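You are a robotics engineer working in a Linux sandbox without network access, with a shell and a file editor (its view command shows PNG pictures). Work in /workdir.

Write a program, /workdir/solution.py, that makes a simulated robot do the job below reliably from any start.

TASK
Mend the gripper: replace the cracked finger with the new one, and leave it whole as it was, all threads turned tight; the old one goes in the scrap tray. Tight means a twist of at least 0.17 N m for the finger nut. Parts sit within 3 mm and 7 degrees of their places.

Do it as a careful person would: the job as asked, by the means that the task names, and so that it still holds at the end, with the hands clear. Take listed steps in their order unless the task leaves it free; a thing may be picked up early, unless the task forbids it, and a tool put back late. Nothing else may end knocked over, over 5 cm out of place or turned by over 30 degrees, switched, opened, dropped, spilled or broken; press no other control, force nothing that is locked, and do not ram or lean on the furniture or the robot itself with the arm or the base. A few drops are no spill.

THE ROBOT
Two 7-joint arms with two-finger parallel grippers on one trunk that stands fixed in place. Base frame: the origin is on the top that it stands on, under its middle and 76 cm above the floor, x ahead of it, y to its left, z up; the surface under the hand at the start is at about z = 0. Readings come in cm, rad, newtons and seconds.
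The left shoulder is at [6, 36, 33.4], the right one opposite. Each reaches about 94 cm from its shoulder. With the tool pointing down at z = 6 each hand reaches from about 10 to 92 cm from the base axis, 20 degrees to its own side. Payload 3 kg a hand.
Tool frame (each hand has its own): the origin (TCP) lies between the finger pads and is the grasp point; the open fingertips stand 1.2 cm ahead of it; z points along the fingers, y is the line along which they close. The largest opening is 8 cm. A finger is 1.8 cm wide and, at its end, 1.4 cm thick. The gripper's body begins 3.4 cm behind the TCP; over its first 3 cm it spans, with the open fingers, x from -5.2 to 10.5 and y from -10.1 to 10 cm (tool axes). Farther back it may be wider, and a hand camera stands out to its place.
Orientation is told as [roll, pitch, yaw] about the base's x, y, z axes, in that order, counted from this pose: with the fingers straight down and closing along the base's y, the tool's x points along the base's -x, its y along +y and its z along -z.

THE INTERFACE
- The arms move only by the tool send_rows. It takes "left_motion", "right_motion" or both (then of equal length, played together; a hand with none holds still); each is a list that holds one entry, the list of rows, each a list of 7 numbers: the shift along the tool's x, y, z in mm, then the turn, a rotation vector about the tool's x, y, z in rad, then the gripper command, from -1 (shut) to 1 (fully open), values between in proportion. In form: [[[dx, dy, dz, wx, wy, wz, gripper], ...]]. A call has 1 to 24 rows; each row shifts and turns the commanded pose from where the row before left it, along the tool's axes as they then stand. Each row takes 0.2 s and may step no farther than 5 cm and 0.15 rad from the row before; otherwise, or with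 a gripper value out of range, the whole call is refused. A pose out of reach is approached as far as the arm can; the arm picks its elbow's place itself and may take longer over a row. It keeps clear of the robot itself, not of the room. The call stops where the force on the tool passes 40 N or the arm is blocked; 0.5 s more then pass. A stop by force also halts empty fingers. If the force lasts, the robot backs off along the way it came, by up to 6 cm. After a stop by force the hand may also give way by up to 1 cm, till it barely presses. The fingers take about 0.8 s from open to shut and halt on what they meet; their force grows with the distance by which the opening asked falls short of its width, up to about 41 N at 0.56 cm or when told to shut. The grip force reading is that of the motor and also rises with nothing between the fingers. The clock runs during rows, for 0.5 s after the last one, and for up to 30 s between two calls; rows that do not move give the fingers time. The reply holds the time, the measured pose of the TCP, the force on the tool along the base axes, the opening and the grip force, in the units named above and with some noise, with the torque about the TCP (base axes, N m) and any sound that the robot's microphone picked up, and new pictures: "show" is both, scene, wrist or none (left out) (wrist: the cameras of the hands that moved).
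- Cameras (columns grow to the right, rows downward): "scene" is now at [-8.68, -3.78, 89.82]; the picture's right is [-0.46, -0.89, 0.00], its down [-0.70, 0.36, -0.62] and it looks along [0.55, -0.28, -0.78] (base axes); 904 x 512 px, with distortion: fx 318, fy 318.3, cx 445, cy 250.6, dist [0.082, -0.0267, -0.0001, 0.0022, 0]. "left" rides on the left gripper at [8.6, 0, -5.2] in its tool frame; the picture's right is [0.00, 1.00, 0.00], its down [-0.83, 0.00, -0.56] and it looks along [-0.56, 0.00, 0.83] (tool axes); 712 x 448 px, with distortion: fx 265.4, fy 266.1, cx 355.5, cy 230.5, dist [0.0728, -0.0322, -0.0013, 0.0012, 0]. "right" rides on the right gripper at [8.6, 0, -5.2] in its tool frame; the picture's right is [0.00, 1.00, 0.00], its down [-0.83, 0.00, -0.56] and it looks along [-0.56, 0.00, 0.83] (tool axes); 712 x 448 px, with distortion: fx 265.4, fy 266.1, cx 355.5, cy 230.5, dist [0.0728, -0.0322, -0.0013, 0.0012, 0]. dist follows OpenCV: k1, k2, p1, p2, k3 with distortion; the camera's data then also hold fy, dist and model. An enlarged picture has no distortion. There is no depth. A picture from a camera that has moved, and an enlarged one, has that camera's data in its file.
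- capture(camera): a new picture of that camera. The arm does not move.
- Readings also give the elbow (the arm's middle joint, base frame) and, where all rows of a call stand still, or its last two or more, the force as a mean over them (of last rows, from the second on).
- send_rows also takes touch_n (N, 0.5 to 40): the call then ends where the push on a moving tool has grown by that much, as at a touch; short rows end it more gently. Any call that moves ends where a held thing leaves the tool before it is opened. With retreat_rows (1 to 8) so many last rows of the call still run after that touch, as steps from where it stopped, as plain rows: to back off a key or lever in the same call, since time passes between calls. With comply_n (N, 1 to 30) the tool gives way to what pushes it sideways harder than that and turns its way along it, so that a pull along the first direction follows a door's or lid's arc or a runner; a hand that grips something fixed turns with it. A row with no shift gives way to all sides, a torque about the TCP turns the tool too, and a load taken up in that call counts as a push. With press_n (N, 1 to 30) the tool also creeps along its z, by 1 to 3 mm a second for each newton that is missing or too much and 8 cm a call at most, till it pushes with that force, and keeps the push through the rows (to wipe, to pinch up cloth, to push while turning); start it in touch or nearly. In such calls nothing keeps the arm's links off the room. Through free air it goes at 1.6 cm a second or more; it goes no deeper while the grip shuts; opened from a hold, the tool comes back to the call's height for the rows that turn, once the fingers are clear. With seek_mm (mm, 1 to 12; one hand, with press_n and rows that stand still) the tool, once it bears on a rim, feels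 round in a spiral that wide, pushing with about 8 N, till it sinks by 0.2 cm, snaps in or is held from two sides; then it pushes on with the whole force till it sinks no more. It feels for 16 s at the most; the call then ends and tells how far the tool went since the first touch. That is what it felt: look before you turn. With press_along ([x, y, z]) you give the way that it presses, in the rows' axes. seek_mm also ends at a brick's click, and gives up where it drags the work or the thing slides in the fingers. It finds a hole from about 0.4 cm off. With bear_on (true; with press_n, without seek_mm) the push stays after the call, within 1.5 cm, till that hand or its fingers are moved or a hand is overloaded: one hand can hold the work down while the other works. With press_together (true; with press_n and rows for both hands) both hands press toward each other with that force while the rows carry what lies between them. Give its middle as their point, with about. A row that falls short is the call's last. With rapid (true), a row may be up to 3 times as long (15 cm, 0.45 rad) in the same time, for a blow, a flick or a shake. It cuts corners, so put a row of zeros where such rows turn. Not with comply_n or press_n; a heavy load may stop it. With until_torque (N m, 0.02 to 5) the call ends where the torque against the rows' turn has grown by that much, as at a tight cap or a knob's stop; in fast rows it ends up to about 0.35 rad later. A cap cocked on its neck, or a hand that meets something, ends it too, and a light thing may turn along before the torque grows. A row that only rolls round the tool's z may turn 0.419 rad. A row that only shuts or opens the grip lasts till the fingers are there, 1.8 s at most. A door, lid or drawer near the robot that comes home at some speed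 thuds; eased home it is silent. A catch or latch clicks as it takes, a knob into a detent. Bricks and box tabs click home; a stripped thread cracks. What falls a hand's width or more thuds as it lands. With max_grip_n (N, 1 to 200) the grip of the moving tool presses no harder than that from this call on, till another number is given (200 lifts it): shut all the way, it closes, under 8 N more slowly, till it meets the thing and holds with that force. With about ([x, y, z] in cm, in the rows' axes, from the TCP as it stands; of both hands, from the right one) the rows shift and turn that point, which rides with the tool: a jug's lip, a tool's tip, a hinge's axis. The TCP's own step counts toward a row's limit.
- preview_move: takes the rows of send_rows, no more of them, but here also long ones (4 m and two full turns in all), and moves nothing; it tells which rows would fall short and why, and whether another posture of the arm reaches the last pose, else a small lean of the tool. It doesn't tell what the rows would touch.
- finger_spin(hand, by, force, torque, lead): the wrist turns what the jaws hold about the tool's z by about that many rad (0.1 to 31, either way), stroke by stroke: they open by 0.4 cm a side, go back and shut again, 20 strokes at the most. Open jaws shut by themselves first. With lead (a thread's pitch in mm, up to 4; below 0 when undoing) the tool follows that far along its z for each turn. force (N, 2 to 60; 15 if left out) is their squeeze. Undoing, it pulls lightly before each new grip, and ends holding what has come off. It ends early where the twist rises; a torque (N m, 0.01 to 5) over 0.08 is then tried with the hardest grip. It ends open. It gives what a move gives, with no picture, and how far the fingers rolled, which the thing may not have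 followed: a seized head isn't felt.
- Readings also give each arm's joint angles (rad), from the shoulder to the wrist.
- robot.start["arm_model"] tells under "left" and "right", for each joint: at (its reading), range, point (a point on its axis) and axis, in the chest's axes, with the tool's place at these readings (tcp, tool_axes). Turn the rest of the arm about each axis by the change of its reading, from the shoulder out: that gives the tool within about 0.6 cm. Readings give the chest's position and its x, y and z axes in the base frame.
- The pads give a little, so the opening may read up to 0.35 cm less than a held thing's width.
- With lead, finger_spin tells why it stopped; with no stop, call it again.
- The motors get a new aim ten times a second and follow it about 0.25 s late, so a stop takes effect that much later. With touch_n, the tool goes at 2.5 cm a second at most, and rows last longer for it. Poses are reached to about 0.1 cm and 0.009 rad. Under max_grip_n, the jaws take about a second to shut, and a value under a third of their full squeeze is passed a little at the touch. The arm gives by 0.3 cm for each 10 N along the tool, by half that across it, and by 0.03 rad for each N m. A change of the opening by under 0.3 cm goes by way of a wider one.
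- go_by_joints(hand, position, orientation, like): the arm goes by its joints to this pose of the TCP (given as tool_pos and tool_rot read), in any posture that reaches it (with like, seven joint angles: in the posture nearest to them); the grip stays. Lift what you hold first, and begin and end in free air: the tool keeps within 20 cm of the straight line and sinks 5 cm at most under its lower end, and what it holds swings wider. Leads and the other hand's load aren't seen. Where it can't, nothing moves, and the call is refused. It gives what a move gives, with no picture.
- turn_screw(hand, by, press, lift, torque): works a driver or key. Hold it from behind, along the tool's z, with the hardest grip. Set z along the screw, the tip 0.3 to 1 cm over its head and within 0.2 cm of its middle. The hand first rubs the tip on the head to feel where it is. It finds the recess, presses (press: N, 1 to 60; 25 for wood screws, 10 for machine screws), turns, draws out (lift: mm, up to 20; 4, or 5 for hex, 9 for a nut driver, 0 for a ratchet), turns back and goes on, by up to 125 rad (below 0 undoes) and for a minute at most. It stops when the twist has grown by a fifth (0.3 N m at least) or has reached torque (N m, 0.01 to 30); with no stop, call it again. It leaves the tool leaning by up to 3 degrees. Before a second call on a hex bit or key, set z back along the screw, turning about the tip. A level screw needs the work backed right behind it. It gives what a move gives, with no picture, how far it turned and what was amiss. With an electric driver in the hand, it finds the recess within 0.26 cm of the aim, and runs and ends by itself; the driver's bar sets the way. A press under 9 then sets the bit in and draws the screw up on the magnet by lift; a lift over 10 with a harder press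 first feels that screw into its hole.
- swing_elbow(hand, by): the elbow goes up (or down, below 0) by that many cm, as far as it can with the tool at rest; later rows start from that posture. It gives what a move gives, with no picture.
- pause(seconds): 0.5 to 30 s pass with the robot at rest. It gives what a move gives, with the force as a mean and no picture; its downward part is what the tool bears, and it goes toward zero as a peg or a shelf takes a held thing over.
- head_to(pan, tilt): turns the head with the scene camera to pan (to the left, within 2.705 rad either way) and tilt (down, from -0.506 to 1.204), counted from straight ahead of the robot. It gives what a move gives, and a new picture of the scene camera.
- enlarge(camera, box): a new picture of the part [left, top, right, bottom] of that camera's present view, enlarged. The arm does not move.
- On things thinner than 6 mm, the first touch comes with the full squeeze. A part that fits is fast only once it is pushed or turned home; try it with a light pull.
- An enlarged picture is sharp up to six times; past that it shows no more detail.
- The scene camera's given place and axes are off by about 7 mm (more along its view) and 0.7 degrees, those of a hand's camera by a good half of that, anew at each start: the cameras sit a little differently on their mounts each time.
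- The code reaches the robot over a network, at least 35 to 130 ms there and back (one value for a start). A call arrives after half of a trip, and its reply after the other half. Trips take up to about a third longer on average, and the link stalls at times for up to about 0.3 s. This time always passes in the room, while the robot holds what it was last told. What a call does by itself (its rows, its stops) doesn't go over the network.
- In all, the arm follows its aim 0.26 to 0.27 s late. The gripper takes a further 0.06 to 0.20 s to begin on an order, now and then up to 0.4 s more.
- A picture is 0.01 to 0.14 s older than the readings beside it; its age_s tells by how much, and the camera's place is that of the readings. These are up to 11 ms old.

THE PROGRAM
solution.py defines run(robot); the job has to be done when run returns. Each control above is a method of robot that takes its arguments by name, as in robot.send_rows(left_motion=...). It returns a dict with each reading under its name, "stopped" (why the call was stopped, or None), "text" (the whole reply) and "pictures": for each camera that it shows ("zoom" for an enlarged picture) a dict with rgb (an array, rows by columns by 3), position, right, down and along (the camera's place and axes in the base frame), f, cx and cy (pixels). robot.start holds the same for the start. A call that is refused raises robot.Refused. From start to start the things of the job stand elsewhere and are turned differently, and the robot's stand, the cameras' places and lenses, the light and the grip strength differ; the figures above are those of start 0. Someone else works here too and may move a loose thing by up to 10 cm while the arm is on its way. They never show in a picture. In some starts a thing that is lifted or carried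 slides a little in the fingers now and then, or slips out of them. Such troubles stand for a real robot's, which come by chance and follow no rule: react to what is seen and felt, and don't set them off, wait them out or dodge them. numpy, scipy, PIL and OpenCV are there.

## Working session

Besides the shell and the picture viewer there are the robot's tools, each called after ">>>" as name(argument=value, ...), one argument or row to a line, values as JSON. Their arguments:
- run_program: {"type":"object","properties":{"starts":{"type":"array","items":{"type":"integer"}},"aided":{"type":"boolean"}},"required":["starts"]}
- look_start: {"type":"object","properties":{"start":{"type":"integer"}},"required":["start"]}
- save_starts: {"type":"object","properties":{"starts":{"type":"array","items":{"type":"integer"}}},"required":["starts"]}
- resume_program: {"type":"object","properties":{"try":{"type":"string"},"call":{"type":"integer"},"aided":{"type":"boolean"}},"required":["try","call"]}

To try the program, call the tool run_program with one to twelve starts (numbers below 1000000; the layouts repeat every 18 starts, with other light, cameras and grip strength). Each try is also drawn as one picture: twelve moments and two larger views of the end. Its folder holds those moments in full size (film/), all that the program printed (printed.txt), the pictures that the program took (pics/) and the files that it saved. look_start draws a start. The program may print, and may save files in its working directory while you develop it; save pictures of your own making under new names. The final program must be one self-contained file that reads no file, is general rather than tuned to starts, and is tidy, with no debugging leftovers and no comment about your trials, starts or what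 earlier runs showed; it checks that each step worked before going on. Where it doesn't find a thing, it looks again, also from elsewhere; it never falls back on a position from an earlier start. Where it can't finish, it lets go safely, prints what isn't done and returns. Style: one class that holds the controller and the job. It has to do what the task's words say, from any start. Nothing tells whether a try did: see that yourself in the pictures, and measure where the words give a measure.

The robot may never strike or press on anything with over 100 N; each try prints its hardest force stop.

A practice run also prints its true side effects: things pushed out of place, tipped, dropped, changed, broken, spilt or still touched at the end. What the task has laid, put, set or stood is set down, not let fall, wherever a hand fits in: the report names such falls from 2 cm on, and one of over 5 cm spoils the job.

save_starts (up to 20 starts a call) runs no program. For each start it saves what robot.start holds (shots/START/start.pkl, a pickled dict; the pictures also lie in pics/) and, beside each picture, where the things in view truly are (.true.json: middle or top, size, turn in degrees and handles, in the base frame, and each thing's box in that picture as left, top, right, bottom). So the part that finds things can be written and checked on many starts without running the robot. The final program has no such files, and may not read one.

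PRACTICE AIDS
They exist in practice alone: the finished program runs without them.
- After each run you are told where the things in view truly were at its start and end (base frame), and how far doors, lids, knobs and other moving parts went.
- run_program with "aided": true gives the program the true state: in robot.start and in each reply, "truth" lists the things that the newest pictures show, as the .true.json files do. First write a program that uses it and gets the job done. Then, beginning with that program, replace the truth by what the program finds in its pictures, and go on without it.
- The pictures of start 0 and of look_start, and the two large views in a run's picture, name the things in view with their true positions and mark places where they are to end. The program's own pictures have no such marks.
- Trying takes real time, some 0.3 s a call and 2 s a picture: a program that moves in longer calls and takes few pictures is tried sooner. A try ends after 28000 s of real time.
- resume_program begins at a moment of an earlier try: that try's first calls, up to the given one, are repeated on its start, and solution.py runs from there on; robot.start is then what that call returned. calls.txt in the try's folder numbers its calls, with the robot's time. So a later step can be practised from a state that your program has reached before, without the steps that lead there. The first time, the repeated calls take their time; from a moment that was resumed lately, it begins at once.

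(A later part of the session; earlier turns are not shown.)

>>> run_program(
  starts=[0,7],
)

```text
start 0: the program ran to its end; ended at 75 s after 64 calls; force stops 0; side effects: none; picture: runs/009_start0/film.png
truly, at the start (base frame, cm): new finger middle [65.5, -36.0, 4.1], turned -168.0 degrees; clamp bar middle [57.5, -21.1, 11.1], turned 45.0 degrees; new finger middle [49.1, -29.3, 12.9], turned -135.0 degrees; clamp bar middle [47.9, -30.6, 11.1], turned 45.0 degrees; finger nut middle [59.1, -22.6, 13.3], turned 45.0 degrees; finger nut middle [55.9, -19.4, 13.3], turned 45.0 degrees; finger nut middle [49.5, -32.2, 13.3], turned 45.0 degrees; finger nut middle [46.2, -29.0, 13.3], turned 45.0 degrees; cracked finger middle [56.2, -22.3, 12.9], turned 45.0 degrees; scrap tray top [39.6, -41.7, 1.3], turned 45.0 degrees; scrap tray middle [39.6, -41.7, 2.4], turned 45.0 degrees; gripper middle [52.7, -25.8, 6.9], turned 45.0 degrees; gripper leaflet middle [27.4, -4.4, 13.3], turned 30.0 degrees; gripper service board middle [54.8, -27.9, 0.5], turned 45.0 degrees; toy eggplant middle [68.9, 15.5, 1.6], turned 54.0 degrees; small screwdriver middle [54.2, 23.9, 0.7], turned 92.0 degrees
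truly, at the end (base frame, cm): new finger middle [65.5, -36.0, 4.1], turned -168.0 degrees; clamp bar middle [57.5, -21.1, 11.1], turned 45.0 degrees; new finger middle [49.1, -29.3, 12.9], turned -135.0 degrees; clamp bar middle [47.9, -30.6, 11.1], turned 45.0 degrees; finger nut middle [59.1, -22.6, 13.3], turned 45.0 degrees; finger nut middle [55.9, -19.4, 13.3], turned 45.0 degrees; finger nut middle [49.5, -32.2, 13.3], turned 45.0 degrees; finger nut middle [46.2, -29.0, 13.3], turned 45.0 degrees; cracked finger middle [56.2, -22.3, 12.9], turned 45.0 degrees; scrap tray top [39.6, -41.7, 1.3], turned 45.0 degrees; gripper middle [52.7, -25.8, 6.9], turned 45.0 degrees; gripper service board middle [54.8, -27.9, 0.5], turned 45.0 degrees; scrap tray middle [39.6, -41.7, 2.4], turned 45.0 degrees; gripper leaflet middle [27.4, -4.4, 13.3], turned 30.0 degrees; flat wooden bar middle [45.5, 28.6, 0.8], turned 72.0 degrees; small play cup middle [36.1, 39.9, 3.0], turned 45.0 degrees

start 7: the program ran to its end; ended at 78 s after 64 calls; force stops 0; side effects: none; picture: runs/009_start7/film.png
truly, at the start (base frame, cm): new finger middle [65.8, -17.9, 4.1], turned 147.0 degrees; clamp bar middle [57.5, -21.1, 11.1], turned 45.0 degrees; new finger middle [49.1, -29.4, 12.9], turned -135.0 degrees; clamp bar middle [47.9, -30.6, 11.1], turned 45.0 degrees; finger nut middle [59.1, -22.6, 13.3], turned 45.0 degrees; finger nut middle [55.9, -19.4, 13.3], turned 45.0 degrees; finger nut middle [49.5, -32.3, 13.3], turned 45.0 degrees; finger nut middle [46.2, -29.0, 13.3], turned 45.0 degrees; cracked finger middle [56.2, -22.3, 12.9], turned 45.0 degrees; scrap tray top [39.6, -41.7, 1.3], turned 45.0 degrees; scrap tray middle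 [39.6, -41.7, 2.4], turned 45.0 degrees; gripper leaflet middle [22.4, -5.6, 13.3], turned 41.0 degrees; gripper middle [52.7, -25.8, 6.9], turned 45.0 degrees; gripper service board middle [54.8, -27.9, 0.5], turned 45.0 degrees
truly, at the end (base frame, cm): new finger middle [65.8, -17.9, 4.1], turned 147.0 degrees; clamp bar middle [57.5, -21.1, 11.1], turned 45.0 degrees; new finger middle [49.1, -29.4, 12.9], turned -135.0 degrees; clamp bar middle [47.9, -30.6, 11.1], turned 45.0 degrees; finger nut middle [59.1, -22.6, 13.3], turned 45.0 degrees; finger nut middle [55.9, -19.4, 13.3], turned 45.0 degrees; finger nut middle [49.5, -32.3, 13.3], turned 45.0 degrees; finger nut middle [46.2, -29.0, 13.3], turned 45.0 degrees; cracked finger middle [56.2, -22.3, 12.9], turned 45.0 degrees; scrap tray top [39.6, -41.7, 1.3], turned 45.0 degrees; gripper middle [52.7, -25.8, 6.9], turned 45.0 degrees; gripper service board middle [54.8, -27.9, 0.5], turned 45.0 degrees; scrap tray middle [39.6, -41.7, 2.4], turned 45.0 degrees; gripper leaflet middle [22.4, -5.6, 13.3], turned 41.0 degrees; flat wooden bar middle [45.5, 28.6, 0.8], turned 72.0 degrees; small play cup middle [36.1, 39.9, 3.0], turned 45.0 degrees
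```

```bash
cd /workdir; d=$(ls -d runs/* | tail -2); set -- $d; paste $1/log.txt <(sed 's/^[^[]*\(\[[-0-9, ]*\] \)\?\[/[/' $2/log.txt) | column -t -s$'\t'
```

```text
bash: column: command not found
```

```bash
cd /workdir; d=$(ls -d runs/* | tail -2); set -- $d; paste $1/log.txt <(sed 's/^[^[]*\(\[[-0-9, ]*\] \)\?\[/[/' $2/log.txt) | sed 's/\] [0-9.]*\t/]  ||  /; s/\] [0-9.]*$/]/'
```

```text
far [-0.7  0.5  1.3] [-6.  4.  4.]  ||  [-0.6  2.3 -0.6] [-5.  2. -0.]
 zero [-0.9  0.3  1.1] [-4.  1. -0.]  ||  [-1.2  1.2 -0.8] [ 3. -0. -0.]
 zero [-0.9  0.2  1.1] [-4.  1. -0.]  ||  [-1.2  1.2 -0.9] [ 3. -0. -0.]
 zero [-0.9  0.2  1.1] [-4.  1. -0.]  ||  [-1.2  1.2 -0.9] [ 3. -0. -0.]
down fast [-0.2  1.4  0.9] [-4.  1. -0.]  ||  [-1.5  0.9  1.3] [ 3. -0. -0.]
 zero [-0.2  1.3  0.4] [-4.  1. -0.]  ||  [-1.8  1.   1.1] [ 3. -0. -0.]
 zero [-0.2  1.3  0.4] [-4.  1. -0.]  ||  [-1.8  1.   1.1] [ 3. -0. -0.]
 zero [-0.2  1.3  0.4] [-4.  1. -0.]  ||  [-1.8  1.   1.1] [ 3. -0. -0.]
[0, 0, 1] [ 0.1  1.  -0.1] [-4.  1. -0.]  ||  [-0.4  0.6  0.8] [ 3. -0. -0.]
    zero [ 0.2  0.8 -0.2] [-4.  1. -0.]  ||  [-0.4  0.6  0.8] [ 3. -0. -0.]
[0, 0, -1] [-0.4 -0.6  0.3] [-4.  1. -0.]  ||  [ 0.6  0.  -0.2] [ 3. -0. -0.]
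    zero [-0.3 -0.5  0.6] [-4.  1. -0.]  ||  [ 0.4 -0.3  0.3] [ 3. -0. -0.]
[1, 0, 0] [-0.2 -0.7  0.5] [-4.  1. -0.]  ||  [0.2 0.  0.2] [ 3. -0. -0.]
    zero [-0.4 -0.6  0.5] [-4.  1. -0.]  ||  [0.1 0.  0.1] [ 3. -0. -0.]
[-1, 0, 0] [-1.  -0.5  0.6] [-3.  0. -0.]  ||  [0.1 0.6 0. ] [ 3. -0. -0.]
    zero [-0.9 -0.6  0.4] [-4.  1. -0.]  ||  [0.3 0.4 0.3] [ 3. -0. -0.]
[-1, 0, 0] [0.2 0.  0.1] [-3.  0. -0.]  ||  [ 0.   0.  -0.3] [ 1. -1. -0.]
    zero [ 0.3 -0.2  0. ] [-4.  1. -0.]  ||  [ 0.1  0.1 -0.3] [ 3. -0. -0.]
[1, 0, 0] [-0.3 -0.2 -0.2] [-4.  1. -0.]  ||  [ 0.4 -0.5 -0.1] [ 3. -0. -0.]
    zero [-0.3  0.  -0.1] [-4.  1. -0.]  ||  [ 0.5 -0.7 -0.1] [ 3. -0. -0.]
[0, 1, 0] [0.4 0.3 0.8] [-4.  1. -0.]  ||  [ 0.1  0.  -0.4] [3. 0. 2.]
    zero [0.4 0.1 0.7] [-4.  1. -0.]  ||  [ 0.1 -0.1 -0.3] [ 3. -0. -0.]
[0, -1, 0] [ 1.  -0.4  0.2] [-3.  0. -0.]  ||  [0.6 0.  0. ] [3. 0. 2.]
    zero [0.9 0.  0. ] [-4.  1. -0.]  ||  [ 0.6  0.1 -0.1] [3. 0. 1.]
[0, -1, 0] [-0.4 -0.2  0.1] [-3.  0. -0.]  ||  [ 1.  -0.1  0.8] [3. 0. 1.]
    zero [-0.3 -0.2  0.1] [-4.  1. -0.]  ||  [1.  0.3 0.6] [3. 0. 1.]
[0, 1, 0] [-0.2 -1.2  0.1] [-4.  1. -0.]  ||  [ 0.8 -0.1  0.7] [3. 0. 1.]
    zero [-0.3 -1.1  0.2] [-4.  1. -0.]  ||  [ 0.8 -0.3  0.7] [3. 0. 1.]
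up [ 0.1 -0.1  0.2] [-4.  1. -0.]  ||  [1.1 0.6 0.4] [3. 0. 2.]
down slow [-0.7  0.3  0.2] [-4.  1. -0.]  ||  [-0.3 -0.1  0. ] [ 3. -0. -0.]
up [-0.3  0.1  0. ] [-4.  1. -0.]  ||  [-0.1  0.2 -0.2] [ 3. -0. -0.]
down slow [-0.3 -0.5  0.1] [-4.  1. -0.]  ||  [0.6 0.  0. ] [ 3. -0. -0.]
up [ 0.  -0.7 -0.3] [-3.  0. -0.]  ||  [ 0.4 -0.1  0.6] [3. 0. 2.]
down slow [ 0.2 -0.5  0.3] [-4.  1. -0.]  ||  [ 1.  -0.5  0.5] [ 3. -0. -0.]
up [-0.3  0.   0.1] [-3.  0. -0.]  ||  [0.1 0.4 0.9] [ 1. -1.  2.]
down slow [-0.5  0.  -0.4] [-4.  1. -0.]  ||  [0.1 0.3 1.1] [ 3. -0. -0.]
roll+ [-0.1 -0.4  0.4] [-1.  4. -2.]  ||  [-0.6 -0.6  0.1] [-3.  2. -8.]
roll- [ 0.  -0.9  0.1] [-3.  3.  9.]  ||  [-0.2 -0.1  0.2] [ 1.  1. 11.]
roll+ [-0.2 -0.6  0.2] [-1. -0. -9.]  ||  [-0.2 -0.5  0.4] [-3. -1. -5.]
roll- [-0.4 -0.4  0.1] [1. 4. 7.]  ||  [0.1 0.  1.5] [ 2.  2. 11.]
roll+ [-0.3 -1.   0. ] [-2. -4. -9.]  ||  [ 0.5 -0.3  0.7] [-2. -1. -7.]
roll- [0.3 0.1 0.9] [1. 4. 6.]  ||  [-0.1 -0.2  0.8] [-1. -4.  2.]
roll+ [-0.2 -0.3  0.6] [-1. -4. -7.]  ||  [ 0.1 -0.1  0.8] [-2. -1. -7.]
roll- [0.2 0.3 0.6] [-0.  6.  9.]  ||  [ 0.4 -0.7  0.8] [-0.  3.  7.]
roll+ [ 1.  -0.4  0.4] [-0. -4. -8.]  ||  [0.1 0.8 0.8] [-1. -3. -7.]
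roll- [ 0.5 -0.3 -0.1] [ 3.  0. 13.]  ||  [ 0.  -0.6  0.5] [4. 4. 9.]
roll+ [0.3 0.2 0.4] [ 0.  0. -5.]  ||  [-0.2 -0.1  0.5] [ 1.  3. -8.]
roll- [ 0.9  0.  -0.1] [ 1.  5. 11.]  ||  [ 0.3 -0.6  0.5] [-1.  4.  7.]
0.2mm x [ 0.4 -0.2 -0.1] [-1.  5.  2.]  ||  [0.4 0.6 0.5] [-1.  4. -3.]
0.2mm x [ 0.2 -0.2 -0.1] [-1.  5.  2.]  ||  [0.2 0.6 0.5] [-1.  4. -3.]
0.2mm x [-0.  -0.2 -0.1] [-1.  5.  2.]  ||  [-0.   0.6  0.5] [-1.  4. -3.]
0.2mm x [-0.2 -0.2 -0.1] [-1.  5.  2.]  ||  [-0.2  0.6  0.5] [-1.  4. -3.]
0.2mm x [-0.4 -0.2 -0.1] [-1.  5.  2.]  ||  [ 0.7 -0.1  0.1] [-1.  4. -3.]
0.2mm x [-0.6 -0.2 -0.1] [-1.  5.  2.]  ||  [0.5 0.  0.3] [-1.  4. -3.]
0.2mm x [-0.  -0.7 -0.2] [-1.  5.  2.]  ||  [0.3 0.  0.2] [-1.  4. -3.]
0.2mm x [-0.2 -0.6 -0.1] [-1.  5.  2.]  ||  [0.1 0.  0.2] [-1.  4. -3.]
0.2mm x [-0.4 -0.6 -0.1] [-1.  5.  2.]  ||  [-0.1  0.   0.2] [-1.  4. -3.]
0.2mm x [-0.6 -0.6 -0.1] [-1.  5.  2.]  ||  [-0.3  0.   0.3] [-1.  4. -3.]
0.2mm x [-0.8 -0.6 -0.1] [-1.  5.  2.]  ||  [-0.5  0.   0.2] [-1.  4. -3.]
0.2mm x [-0.7  0.4 -0.4] [-1.  5.  2.]  ||  [-0.  -0.3 -0.1] [-1.  4. -3.]
1mm z [-1.1 -0.6 -0.2] [-1.  5.  2.]  ||  [ 0.3 -0.1  0.2] [-1.  4. -3.]
1mm z [-0.9 -0.6 -0.5] [-1.  5.  2.]  ||  [-0.  -0.2  0.2] [-1.  4. -3.]
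1mm z [-1.  -0.3 -0.2] [-1.  5.  2.]  ||  [-0.8  0.1  1.4] [-1.  4. -3.]
```

```bash
cd /workdir; ls; ls dev runs; wc -l dev/*.py; cat dev/base.py
```

```text
dev
pics
runs
shots
solution.py
start0
dev:
base.py
e1.py
e2.py
e3.py
e4.py
e5.py
e6.py
e7.py
e8.py
geo.py
geo2.py
mech.py
mont.py
t1.py
vis.py

runs:
002_start0
003_start0
004_start0
005_start0
006_start1
006_start10
006_start16
006_start4
007_start0
008_start0
009_start0
009_start7
   60 dev/base.py
   26 dev/e1.py
   24 dev/e2.py
   12 dev/e3.py
   29 dev/e4.py
   16 dev/e5.py
   30 dev/e6.py
   20 dev/e7.py
   20 dev/e8.py
   33 dev/geo.py
   13 dev/geo2.py
   89 dev/mech.py
   17 dev/mont.py
    8 dev/t1.py
   95 dev/vis.py
  492 total
import numpy as np, cv2, json, pickle
from scipy.spatial.transform import Rotation as Rot
R0 = np.diag([-1.0, 1.0, -1.0])
def rot(rpy): return Rot.from_euler('xyz', rpy).as_matrix() @ R0
class B:
    def __init__(s, robot):
        s.r = robot; s.last = robot.start
        s.cmd = {h: (np.array(s.last[h+'_tool_pos'], float), rot(s.last[h+'_tool_rot'])) for h in ('left','right')}
        s.g = {h: (s.last[h+'_grip_width']/4-1 if s.last[h+'_gripper_force']<2 else -1) for h in ('left','right')}
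        for h in s.g: s.g[h]=float(np.clip(s.g[h],-1,1))
    def pose(s, h): return np.array(s.last[h+'_tool_pos'], float), rot(s.last[h+'_tool_rot'])
    def sync(s,h): s.cmd[h]=s.pose(h)
    def move(s, h, p=None, R=None, g=None, step=4.0, turn=0.14, extra=0, **kw):
        p0, Ra = s.cmd[h]
        p = p0 if p is None else np.array(p, float); R = Ra if R is None else R
        if g is not None: s.g[h] = g
        w = Rot.from_matrix(Ra.T @ R).as_rotvec()
        n = int(max(1, np.ceil(np.linalg.norm(p-p0)/step), np.ceil(np.linalg.norm(w)/turn)))
        rows=[]; Rc=Ra
        for i in range(n):
            rows.append([float(v) for v in (*(Rc.T@(p-p0)*10/n), *(w/n), s.g[h])])
            Rc = Rc @ Rot.from_rotvec(w/n).as_matrix()
        rows += [[0,0,0,0,0,0,s.g[h]]]*extra
        for i in range(0,len(rows),24):
            s.last = s.r.send_rows(**{h+'_motion':[rows[i:i+24]]}, **kw)
            if s.last['stopped']:
                print('STOP', s.last['stopped']); s.sync(h); return s.last
        s.cmd[h]=(p,R)
        return s.last
    def show(s,h,tag=''):
        l=s.last
        print(tag, 't',l['t'],'pos',l[h+'_tool_pos'],'rot',l[h+'_tool_rot'],'F',l[h+'_ft_force'],'T',l[h+'_ft_torque'],'w',l[h+'_grip_width'],'gf',l[h+'_gripper_force'],'q',l[h+'_joint angles'], l['stopped'])
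def lookpose(target,yaw,pitch,dist):
    R=Rot.from_euler('z',yaw).as_matrix()@Rot.from_euler('y',pitch).as_matrix()@R0
    al=R@np.array([-0.562,0,0.827])
    cam=np.array(target)-al*dist
    return cam-R@np.array([8.6,0,-5.2]),R
def yawR(deg): return rot([0,0,np.radians(deg)])
def brief(r,h='right'):
    o='left' if h=='right' else 'right'
    return ' | '.join(l.replace(h+'_','') for l in r['text'].split('\n') if not l.startswith((o,'chest','head',h+'_joint',h+'_elbow')))
def tr(r,name,near=None):
    return [(x['centre'],x['yaw'],x['tilt']) for x in r.get('truth',[]) if x['name']==name and 'centre' in x and (near is None or np.linalg.norm(np.array(x['centre'][:2])-near[:2])<3)]
def gw(w): return w/4-1
def roll(b,h,ang,dz=0,rate=0.41,**kw):
    n=int(np.ceil(abs(ang)/rate))
    rows=[[0,0,dz*10/n,0,0,ang/n,b.g[h]]]*n
    b.last=b.r.send_rows(**{h+'_motion':[rows]},**kw)
    p,R=b.cmd[h]
    b.cmd[h]=(p+R[:,2]*dz,R@Rot.from_rotvec([0,0,ang]).as_matrix())
    if b.last['stopped']: print('STOP',b.last['stopped']); b.sync(h)
    return b.last
def settle(b,h,p,R,n=3,tol=0.015):
    for i in range(n):
        pm,Rm=b.pose(h); e=p-pm; w=Rot.from_matrix(R@Rm.T).as_rotvec()
        if np.linalg.norm(e)<tol and np.linalg.norm(w)<0.003: break
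        pc,Rc=b.cmd[h]
        b.move(h,pc+e,Rot.from_rotvec(w).as_matrix()@Rc,extra=1)
    pm,Rm=b.pose(h)
    print('settle',i,np.round(pm-p,2),'cmd off',np.round(b.cmd[h][0]-p,2))
```

```bash
cd /workdir; cat dev/vis.py; cat dev/mech.py
```

```text
import numpy as np, cv2, json, glob
from scipy.spatial import ConvexHull
from scipy.spatial.transform import Rotation as Rot
from scipy.optimize import least_squares
from scipy.ndimage import gaussian_filter1d

def load(f):
    d=json.load(open(f[:-4]+'.json')); d['rgb']=cv2.imread(f)[:,:,::-1].copy(); return d
def ramp(x,a,b): return np.clip((x-a)/(b-a),0,1)
def box(x0,x1,y0,y1,z0,z1): return np.array([[x,y,z] for x in (x0,x1) for y in (y0,y1) for z in (z0,z1)],float)
def lathe(*rings,n=24):
    a=np.arange(n)*2*np.pi/n
    return np.vstack([np.c_[r*np.cos(a),r*np.sin(a),np.full(n,z)] for r,z in rings])
def Rz(a): return Rot.from_euler('z',a).as_matrix()
class View:
    def __init__(s,p):
        s.rgb=p['rgb'].astype(np.float32); s.f=p['f']; s.c=np.array([p['cx'],p['cy']])
        U,_,Vt=np.linalg.svd(np.array([p['right'],p['down'],p['along']],float).T); s.R0=U@Vt; s.p0=np.array(p['position'],float)
        x=cv2.GaussianBlur(s.rgb,(0,0),1.0)+10
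        a=np.log(x[...,0]/x[...,1]); b=np.log(x[...,2]/x[...,1])
        grey=(abs(a)<0.15)&(abs(b)<0.15)&(x[...,1]>80)
        if grey.sum()>500: a=a-np.median(a[grey]); b=b-np.median(b[grey])
        s.m={'blue':ramp(b-a,0.3,0.55),'red':ramp(a,0.55,0.8),'brass':ramp(-b,0.22,0.42)*(1-ramp(a,0.5,0.7))}
        s.set(np.zeros(6))
    def set(s,e):
        s.R=s.R0@Rot.from_rotvec(e[3:]).as_matrix(); s.p=s.p0+s.R0@e[:3]
    def proj(s,X):
        q=(X-s.p)@s.R; return q[...,:2]/q[...,2:]*s.f+s.c
def hit(o,D,eq,tmax):
    num=-(eq[:,:3]@o+eq[:,3]+0.01); den=D@eq[:,:3].T
    with np.errstate(divide='ignore',invalid='ignore'): t=num/den
    t0=np.where(den<0,t,0).max(1); t1=np.where(den>0,t,np.inf).min(1)
    return (t0<t1)&(t0<tmax)
def samples(v,solids,gap=5):
    eqs=[np.unique(ConvexHull(V).equations.round(5),axis=0) for V,_ in solids]
    out=[]
    for k,(V,col) in enumerate(solids):
        if col is None: continue
        P=v.proj(V); h=cv2.convexHull(P.astype(np.float32),returnPoints=False)[:,0]
        I,J=h,np.roll(h,-1); L=np.linalg.norm(P[J]-P[I],axis=1); cum=np.r_[0,np.cumsum(L)]
        d=np.arange(gap/2,cum[-1],gap); e=np.searchsorted(cum,d)-1; t=(d-cum[e])/L[e]
        i,j=I[e],J[e]; X=V[i]+(V[j]-V[i])*t[:,None]; q=v.proj(X)
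        T=(P[j]-P[i])/L[e,None]; N=np.c_[T[:,1],-T[:,0]]; N*=np.sign(((q-P.mean(0))*N).sum(1))[:,None]
        ok=(q>3).all(1)&(q<np.array(v.rgb.shape[1::-1])-4).all(1)
        def ray(q): return np.c_[(q-v.c)/v.f,np.ones(len(q))]@v.R.T
        z=(X-v.p)@v.R[:,2]
        for m,(W,c2) in enumerate(solids):
            if m==k: continue
            ok&=~hit(v.p,ray(q+3*N),eqs[m],np.inf if c2==col else z-0.3)
            ok&=~hit(v.p,ray(q-3*N),eqs[m],z-0.3)
        out.append((k,i[ok],j[ok],t[ok],q[ok],N[ok],col))
    return out
def edges(v,q,N,col,r):
    if len(q)==0: return q,np.zeros(0,bool)
    s=np.arange(-r-4,r+4.01,0.5); P=(q[:,None]+s[None,:,None]*N[:,None]).astype(np.float32)
    C=cv2.remap(v.rgb,P[...,0],P[...,1],cv2.INTER_LINEAR,borderMode=cv2.BORDER_REPLICATE)
    M=0*C[...,0] if col=='steel' else cv2.remap(v.m[col].astype(np.float32),P[...,0],P[...,1],cv2.INTER_LINEAR,borderMode=cv2.BORDER_REPLICATE)
    G=np.linalg.norm(gaussian_filter1d(C,2.0,axis=1,order=1),axis=2)
    step=np.clip(M[:,:-16]-M[:,16:],0,1); g=G[:,8:-8]
    if col=='steel': Y=C.mean(2); step=0.6+0.4*(Y[:,:-16]<Y[:,16:])
    peak=(g>=G[:,7:-9])&(g>G[:,9:-7])
    S=np.sqrt(g)*step*peak*(1-0.5*(s[8:-8]/r)**2)
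    k=S.argmax(1); n=np.arange(len(q))
    a,b,c=G[n,k+7],G[n,k+8],G[n,k+9]
    d=s[k+8]+0.25*(a-c)/np.minimum(a-2*b+c,-1e-6)
    return q+N*d[:,None],(step[n,k]>0.5)&peak[n,k]&(b>2)
def fit(views,model,x,sig,ranges=(25,12,6,4),eye=lambda x,i:np.zeros(6),draw=None,x0=None):
    x=np.array(x,float); x0=x.copy() if x0 is None else x0; sig=np.array(sig,float)
    for r in ranges:
        obs=[]; tot=0
        for n,v in enumerate(views):
            v.set(eye(x,n)); sol=model(x,n); off=np.cumsum([0]+[len(V) for V,_ in sol]); o=[]
            for k,i,j,t,q,N,col in samples(v,sol):
                e,ok=edges(v,q,N,col,r); tot+=len(q)
                o.append((i[ok]+off[k],j[ok]+off[k],t[ok],e[ok],N[ok]))
            obs.append([np.concatenate(a) for a in zip(*o)])
        sc=max(0.7,r/6)
        def res(x,rob=True):
            out=[]
            for n,(v,(i,j,t,e,N)) in enumerate(zip(views,obs)):
                v.set(eye(x,n)); V=np.vstack([V for V,_ in model(x,n)])
                out.append(((v.proj(V[i]+(V[j]-V[i])*t[:,None])-e)*N).sum(1))
            d=np.concatenate(out)
            if not rob: return d
            return np.r_[np.sign(d)*sc*np.sqrt(np.log1p((d/sc)**2)),(x-x0)/sig]
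        x=least_squares(res,x,x_scale=np.minimum(sig,1),max_nfev=15).x
    d=res(x,False)
    if draw:
        ims=[]
        for n,(v,(i,j,t,e,N)) in enumerate(zip(views,obs)):
            im=cv2.resize(v.rgb.astype(np.uint8)[:,:,::-1],None,fx=2,fy=2)
            for k,i,j,t,q,N,col in samples(v,model(x,n),gap=3):
                for p in q: cv2.circle(im,tuple(int(a*2+1) for a in p),1,(0,255,0),-1)
            cv2.imwrite(f'{draw}{n}.png',im)
    return x,np.median(abs(d)),(abs(d)<1.5).sum()/max(tot,1)
LOG=open('log.txt','w')
def log(*a):
    print(*a,file=LOG); LOG.flush()
np.set_printoptions(precision=3,suppress=True,linewidth=200)
h='right'
NUT=[(lathe((0.8,0),(0.8,1.9)),'brass'),(lathe((1.18,1.9),(1.18,2.95),(1.08,3.2)),'brass')]
BAR=[(box(-.87,.87,-3.28,3.28,0,1.2),'red')]
FIN=[(box(-3.4,1.47,-3.28,3.28,0,0.8),'blue'),(np.array([[x,y*1.19,z] for x,z in((-4.8,0),(-3.3,0),(-3.3,0.8),(-4.8,6.4),(-4.12,6.4)) for y in(-1,1)]),'blue'),(box(-5.1,-4.8,-1.1,1.1,3.2,6.2),None)]
def put(p,R,t,grey=False): return [(V@R.T+t,None if grey else c) for V,c in p]
def whole(g):
    R=Rz(g[3]); out=[]
    for s in (1,-1):
        Q=R@Rz(0 if s>0 else np.pi); o=g[:3]+Q@[6.8,0,0]
        out+=put(FIN,Q,o,s>0)+put(BAR,Q,o+[0,0,0.8])
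        for k in(1,-1): out+=put(NUT,Q,o+Q@[0,k*2.3,2.0])
    return out
def zoom(b,pts,pad=12):
    p,R=b.pose(h); C=p+R@[8.6,0,-5.2]; A=R@np.array([[0,1,0],[-.827,0,-.562],[-.562,0,.827]]).T
    q=(np.array(pts)-C)@A; q=q[:,:2]/q[:,2:]*265.4+[355.5,230.5]
    lo=np.maximum(q.min(0)-pad,0); hi=np.minimum(q.max(0)+pad,[712,448])
    return b.r.enlarge(camera=h,box=[int(lo[0]),int(lo[1]),int(hi[0]),int(hi[1])])
def TR(yaw,pitch=0): return Rz(np.radians(yaw))@Rot.from_euler('y',pitch).as_matrix()@R0
def fly(b,p,yaw,pitch=0,**kw):
    while abs(yaw-b.yaw)>150:
        b.yaw+=np.sign(yaw-b.yaw)*120; b.move(h,None,TR(b.yaw))
    b.yaw=yaw; b.move(h,p,TR(yaw,pitch),**kw)
def fine(b,p,R=None,n=4,tol=0.03):
    R=b.cmd[h][1] if R is None else R
    b.move(h,p,R,step=2)
    for i in range(n):
        e=p-b.pose(h)[0]
        if np.linalg.norm(e[:2])<tol and abs(e[2])<0.08: break
        b.move(h,b.cmd[h][0]+e*0.8)
    log('  fine',i,(b.pose(h)[0]-p).round(2))
def inhand(b,tag):
    p,R=b.pose(h); b.move(h,extra=1)
    pts=[p+R@v for v in tag]
    return zoom(b,pts)
def L(b,tag): log(tag,brief(b.last).split('| right joints')[0])
def T(b,r): log('   truth',[(x['name'],x['centre'],x['yaw'],x['tilt']) for x in r.get('truth',[]) if 'centre' in x and x['name'] in('finger nut','clamp bar','cracked finger','new finger','gripper') and np.hypot(x['centre'][0]-47.9,x['centre'][1]+30.6)>3])
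def unscrew(b,n):
    fly(b,n+[0,0,5],-75,g=gw(3.1)); fine(b,n+[0,0,0.1]); turned=0; S=4.8
    while True:
        b.move(h,g=-1,max_grip_n=25)
        roll(b,h,-S,dz=-S/62.8); turned+=S; L(b,'stroke')
        if turned>44:
            z=b.cmd[h][0].copy()
            b.move(h,z+[0,0,1.0],step=0.25,touch_n=4); L(b,'pull')
            if not b.last['stopped']: break
        b.move(h,g=gw(3.1)); roll(b,h,S)
    b.yaw=-75+np.degrees(S)
    b.move(h,b.cmd[h][0]+[0,0,3.5])
def setdown(b,p,w):
    b.move(h,p+np.array([0,0,0.8]))
    b.move(h,p-np.array([0,0,0.5]),step=0.15,touch_n=2); L(b,'down')
    b.move(h,g=gw(w),extra=1); b.move(h,b.cmd[h][0]+[0,0,4],step=1.5); b.move(h,np.r_[b.cmd[h][0][:2],22])
NB=box(-1.3,1.3,-1.3,1.3,-0.3,3.6); BB=box(-1.3,1.3,-3.6,3.6,-0.3,1.8)
STUD=[(lathe((0.29,0),(0.29,3.1),(0.21,3.2),n=12),'steel')]
EYE=np.array([-0.30524,-0.09869,0.46878,-0.00479,-0.00155,-0.00039])
def far(g):
    Q=Rz(g[3]+np.pi); o=g[:3]+Q@[6.8,0,0]
    return put(FIN,Q,o)+put(BAR,Q,o+[0,0,0.8])+put(NUT,Q,o+Q@[0,2.3,2])+put(NUT,Q,o+Q@[0,-2.3,2])
def studs(g,z=0):
    return [s for v in(-2.3,2.3) for s in put([(lathe((0.29,z),(0.29,3.1),(0.21,3.2),n=12),'steel')],np.eye(3),g[:3]+Rz(g[3])@[6.8,v,0])]
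def pads(p,R,w):
    return [s for k in(1,-1) for s in put([(box(-.9,.9,k*w/2,k*(w/2+1.4),-.9,1.0),None)],R,p)]
def allpts(s): return np.vstack([V for V,_ in s])
def see(b,pts,pad=12):
    r=zoom(b,pts,pad); T(b,r); return View(r['pictures']['zoom'])
def held(b,part,R,t):
    b.move(h,extra=1); p,Q=b.pose(h); w=b.last['right_grip_width']
    v=see(b,allpts(put(part,Q@R,p+Q@t)))
    def mod(x,n): return put(part,Q@Rot.from_rotvec(x[3:]).as_matrix()@R,p+Q@(t+x[:3]))+pads(p,Q,w)
    x,m,fr=fit([v],mod,np.zeros(6),[.3,.1,.3,.03,.1,.03],eye=lambda x,i:EYE,ranges=(25,12,6,4))
    log('held',x[:3].round(3),np.degrees(x[3:]).round(2),round(m,2),round(fr,2))
    return Rot.from_rotvec(x[3:]).as_matrix()@R,t+x[:3]
def loose(b,part,x,yaw):
    p,R=lookpose(x[:3]+[0,0,1],np.radians(yaw),0.25,22); fly(b,p,yaw,0.25,extra=1)
    mod=lambda x,n:put(part,Rz(x[3]),x[:3])
    v=see(b,allpts(mod(x,0)))
    x,m,fr=fit([v],mod,x,[1,1,.02,.2],eye=lambda x,i:EYE,ranges=(25,12,6,4)); log('loose',x,round(m,2),round(fr,2)); return x
def rel(b,x):
    p,Q=b.pose(h); return Q.T@Rz(x[3]),Q.T@(x[:3]-p)
def aim(R,t,Rw,tw):
    Q=Rw@R.T; return tw-Q@t,Q
def probe(b,p,Q,d,tag,n=2.5):
    fine(b,p,Q,n=3); p0=b.pose(h)[0]
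    b.move(h,b.cmd[h][0]+[0,0,-d],step=0.12,touch_n=n); b.move(h,extra=2)
    log(tag,'start off',(p0-p).round(2),'sank',round(p0[2]-b.pose(h)[0][2],2),'of',d,'end off',(b.pose(h)[0]-p)[:2].round(2),b.last.get('right_mean force'))
```

```bash
cd /workdir; cat dev/e6.py; echo -------; cat dev/e7.py; echo ------; cat dev/mont.py
```

```text
def run(robot):
    b=B(robot); b.yaw=0
    b.move('left',[45,30,42])
    g=np.array([52.67,-25.81,9.7,np.pi/4]); vs=[]
    for (u,v,z,yaw,pitch) in [(-14,0,30,-45,0.59),(14,2,30,-45,0.3),(-4,-3,26,45,0.1),(3,-12,27,135,0),(0,6,30,135,0.75)]:
        fly(b,g[:3]*[1,1,0]+Rz(g[3])@[u,v,z],yaw,pitch,extra=1)
        r=zoom(b,np.vstack([V for V,_ in whole(g)])); vs.append(View(r['pictures']['zoom']))
    x,m,fr=fit(vs,lambda x,n:whole(x[6:]),np.r_[np.zeros(6),g],np.r_[[.5]*3,[.02]*3,5,5,5,1],eye=lambda x,i:x[:6],ranges=(25,15,8,5,4))
    log('calib',list(x.round(5)),m,fr); g=x[6:]; G=lambda u,v,z:g[:3]+Rz(g[3])@[u,v,z]; a=np.degrees(g[3])
    for k,v in enumerate((-2.3,2.3)):
        unscrew(b,G(6.8,v,5.2))
        T(b,inhand(b,NB))
        fly(b,None,135); inhand(b,NB)
        fly(b,None,45); inhand(b,NB)
        fly(b,None,-45); inhand(b,NB)
        fly(b,G(24,-9+5*k,10),a); setdown(b,G(24,-9+5*k,-8.8+3.3),3.4)
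    fly(b,G(6.8,0,12),a,0.2,g=1,extra=1); T(b,zoom(b,[G(*p) for p in box(3,9,-4,4,0,4)]))
    fine(b,G(6.8,0,2.4)); b.move(h,g=-1,max_grip_n=25); L(b,'bar')
    b.move(h,b.cmd[h][0]+[0,0,3],step=0.3,touch_n=5); L(b,'bar up')
    b.move(h,b.cmd[h][0]+[0,0,5]); T(b,inhand(b,BB))
    fly(b,G(23,3,10),a,0.2); setdown(b,G(23,3,-8.8+1.6),8)
    fly(b,G(2.4,0,12),a,0,g=gw(3.6),extra=1); T(b,zoom(b,[G(*p) for p in box(3,9,-4,4,0,4)]))
    fine(b,G(2.35,0,5.6)); b.move(h,g=-1,max_grip_n=30); L(b,'old')
    b.move(h,b.cmd[h][0]+[0,0,3.8],step=0.3,touch_n=5); L(b,'old up')
    b.move(h,b.cmd[h][0]+[0,0,5]); T(b,inhand(b,box(-6,1,-3.5,3.5,-1,6)))
    fly(b,G(-23,-2,14),a); setdown(b,G(-23,-2,-8.4+5.6),3.6)
    for (u,v,z,yaw,pitch) in [(6.8,4,14,-45,0),(6.8,0,16,-45,0.59),(9,0,14,45,0),(6.8,-4,14,135,0),(6.8,-1,8,135,0)]:
        fly(b,G(u,v,z),yaw,pitch,extra=1); r=zoom(b,[G(*p) for p in box(3,9,-4,4,0,4)])
    T(b,r)
    fly(b,G(22,0,16),a,0.3,extra=1); T(b,robot.capture(camera=h))
-------
def run(robot):
    b=B(robot); b.yaw=45; b.g[h]=gw(3.6)
    g=np.array([52.67,-25.69,9.625,np.radians(45.7)]); g[:2]=np.array([57.335,-20.81])-(Rz(g[3])@[6.8,0,0])[:2]
    G=lambda u,v,z:g[:3]+Rz(g[3])@[u,v,z]
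    fly(b,G(17,-12,5),135,g=gw(1)); b.move(h,G(17,-12,-7)); b.move(h,G(17,-12,-8.5),step=0.1,touch_n=2); L(b,'tip'); b.move(h,extra=2); L(b,'tip')
    b.move(h,b.cmd[h][0]+[0,0,-.2],extra=2); L(b,'+2mm'); 
    for i in range(3): b.move(h,extra=2); L(b,'zero')
    b.move(h,b.cmd[h][0]+[0,0,5]); L(b,'up 5'); b.move(h,G(17,-12,14),g=gw(4.5))
    a=np.radians(-168); x=np.array([65.4+1.8*np.cos(a),-36.1+1.8*np.sin(a),0.825,a])
    x=loose(b,FIN,x,12); yaw=np.degrees(x[3])+180; yaw=(yaw+180)%360-180
    pg=x[:3]+Rz(x[3])@[-4.45,0,5.7]
    fly(b,pg+[0,0,4],yaw); fine(b,pg); R,t=rel(b,x); b.move(h,g=-1,max_grip_n=40); L(b,'new')
    b.move(h,np.r_[pg[:2],24]); R,t=held(b,FIN,R,t)
    p,Q=aim(R,t,Rz(g[3]),G(6.8,0,3.5)); b.move(h,p+[0,0,4],Q); b.yaw=45; R,t=held(b,FIN,R,t)
    for du,dv,dy in((0,0,0),(.1,0,0),(-.1,0,0),(0,.1,0),(0,-.1,0),(.17,0,0),(-.17,0,0),(0,.17,0),(0,-.17,0),(0,0,.04),(.25,0,0),(0,.25,0)):
        p,Q=aim(R,t,Rz(g[3]+dy),G(6.8+du,dv,3.5)); probe(b,p,Q,0.9,f'probe {du} {dv} {dy}')
        b.move(h,b.cmd[h][0]+[0,0,1.2],step=0.3)
        if abs(du)+abs(dv)>0.15: R,t=held(b,FIN,R,t)
    p,Q=aim(R,t,Rz(g[3]),G(6.8,0,3.5)); probe(b,p,Q,3.8,'seat',n=4)
    b.move(h,g=gw(3.6),extra=1); b.move(h,b.cmd[h][0]+[0,0,6]); see(b,allpts(studs(g)),40)
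------
import sys,cv2,numpy as np,glob,os
d=sys.argv[1]; pat=sys.argv[2] if len(sys.argv)>2 else '*'
cols=int(sys.argv[3]) if len(sys.argv)>3 else 2
W=int(sys.argv[4]) if len(sys.argv)>4 else 712
fs=[]
for p in pat.split(','):
    fs+=sorted(glob.glob(os.path.join(d,p+'.png')))
H=W*448//712
ims=[]
for f in fs:
    im=cv2.imread(f); s=min(W/im.shape[1],H/im.shape[0])
    im=cv2.resize(im,None,fx=s,fy=s,interpolation=cv2.INTER_AREA)
    c=np.zeros((H,W,3),np.uint8); c[:min(H,im.shape[0]),:min(W,im.shape[1])]=im[:H,:W]
    cv2.putText(c,os.path.basename(f)[:-4],(5,18),0,0.55,(0,255,0),2); ims.append(c)
while len(ims)%cols: ims.append(np.zeros((H,W,3),np.uint8))
cv2.imwrite('/workdir/pics/m.png',np.vstack([np.hstack(ims[i:i+cols]) for i in range(0,len(ims),cols)]))
print(len(fs),'pictures')
```

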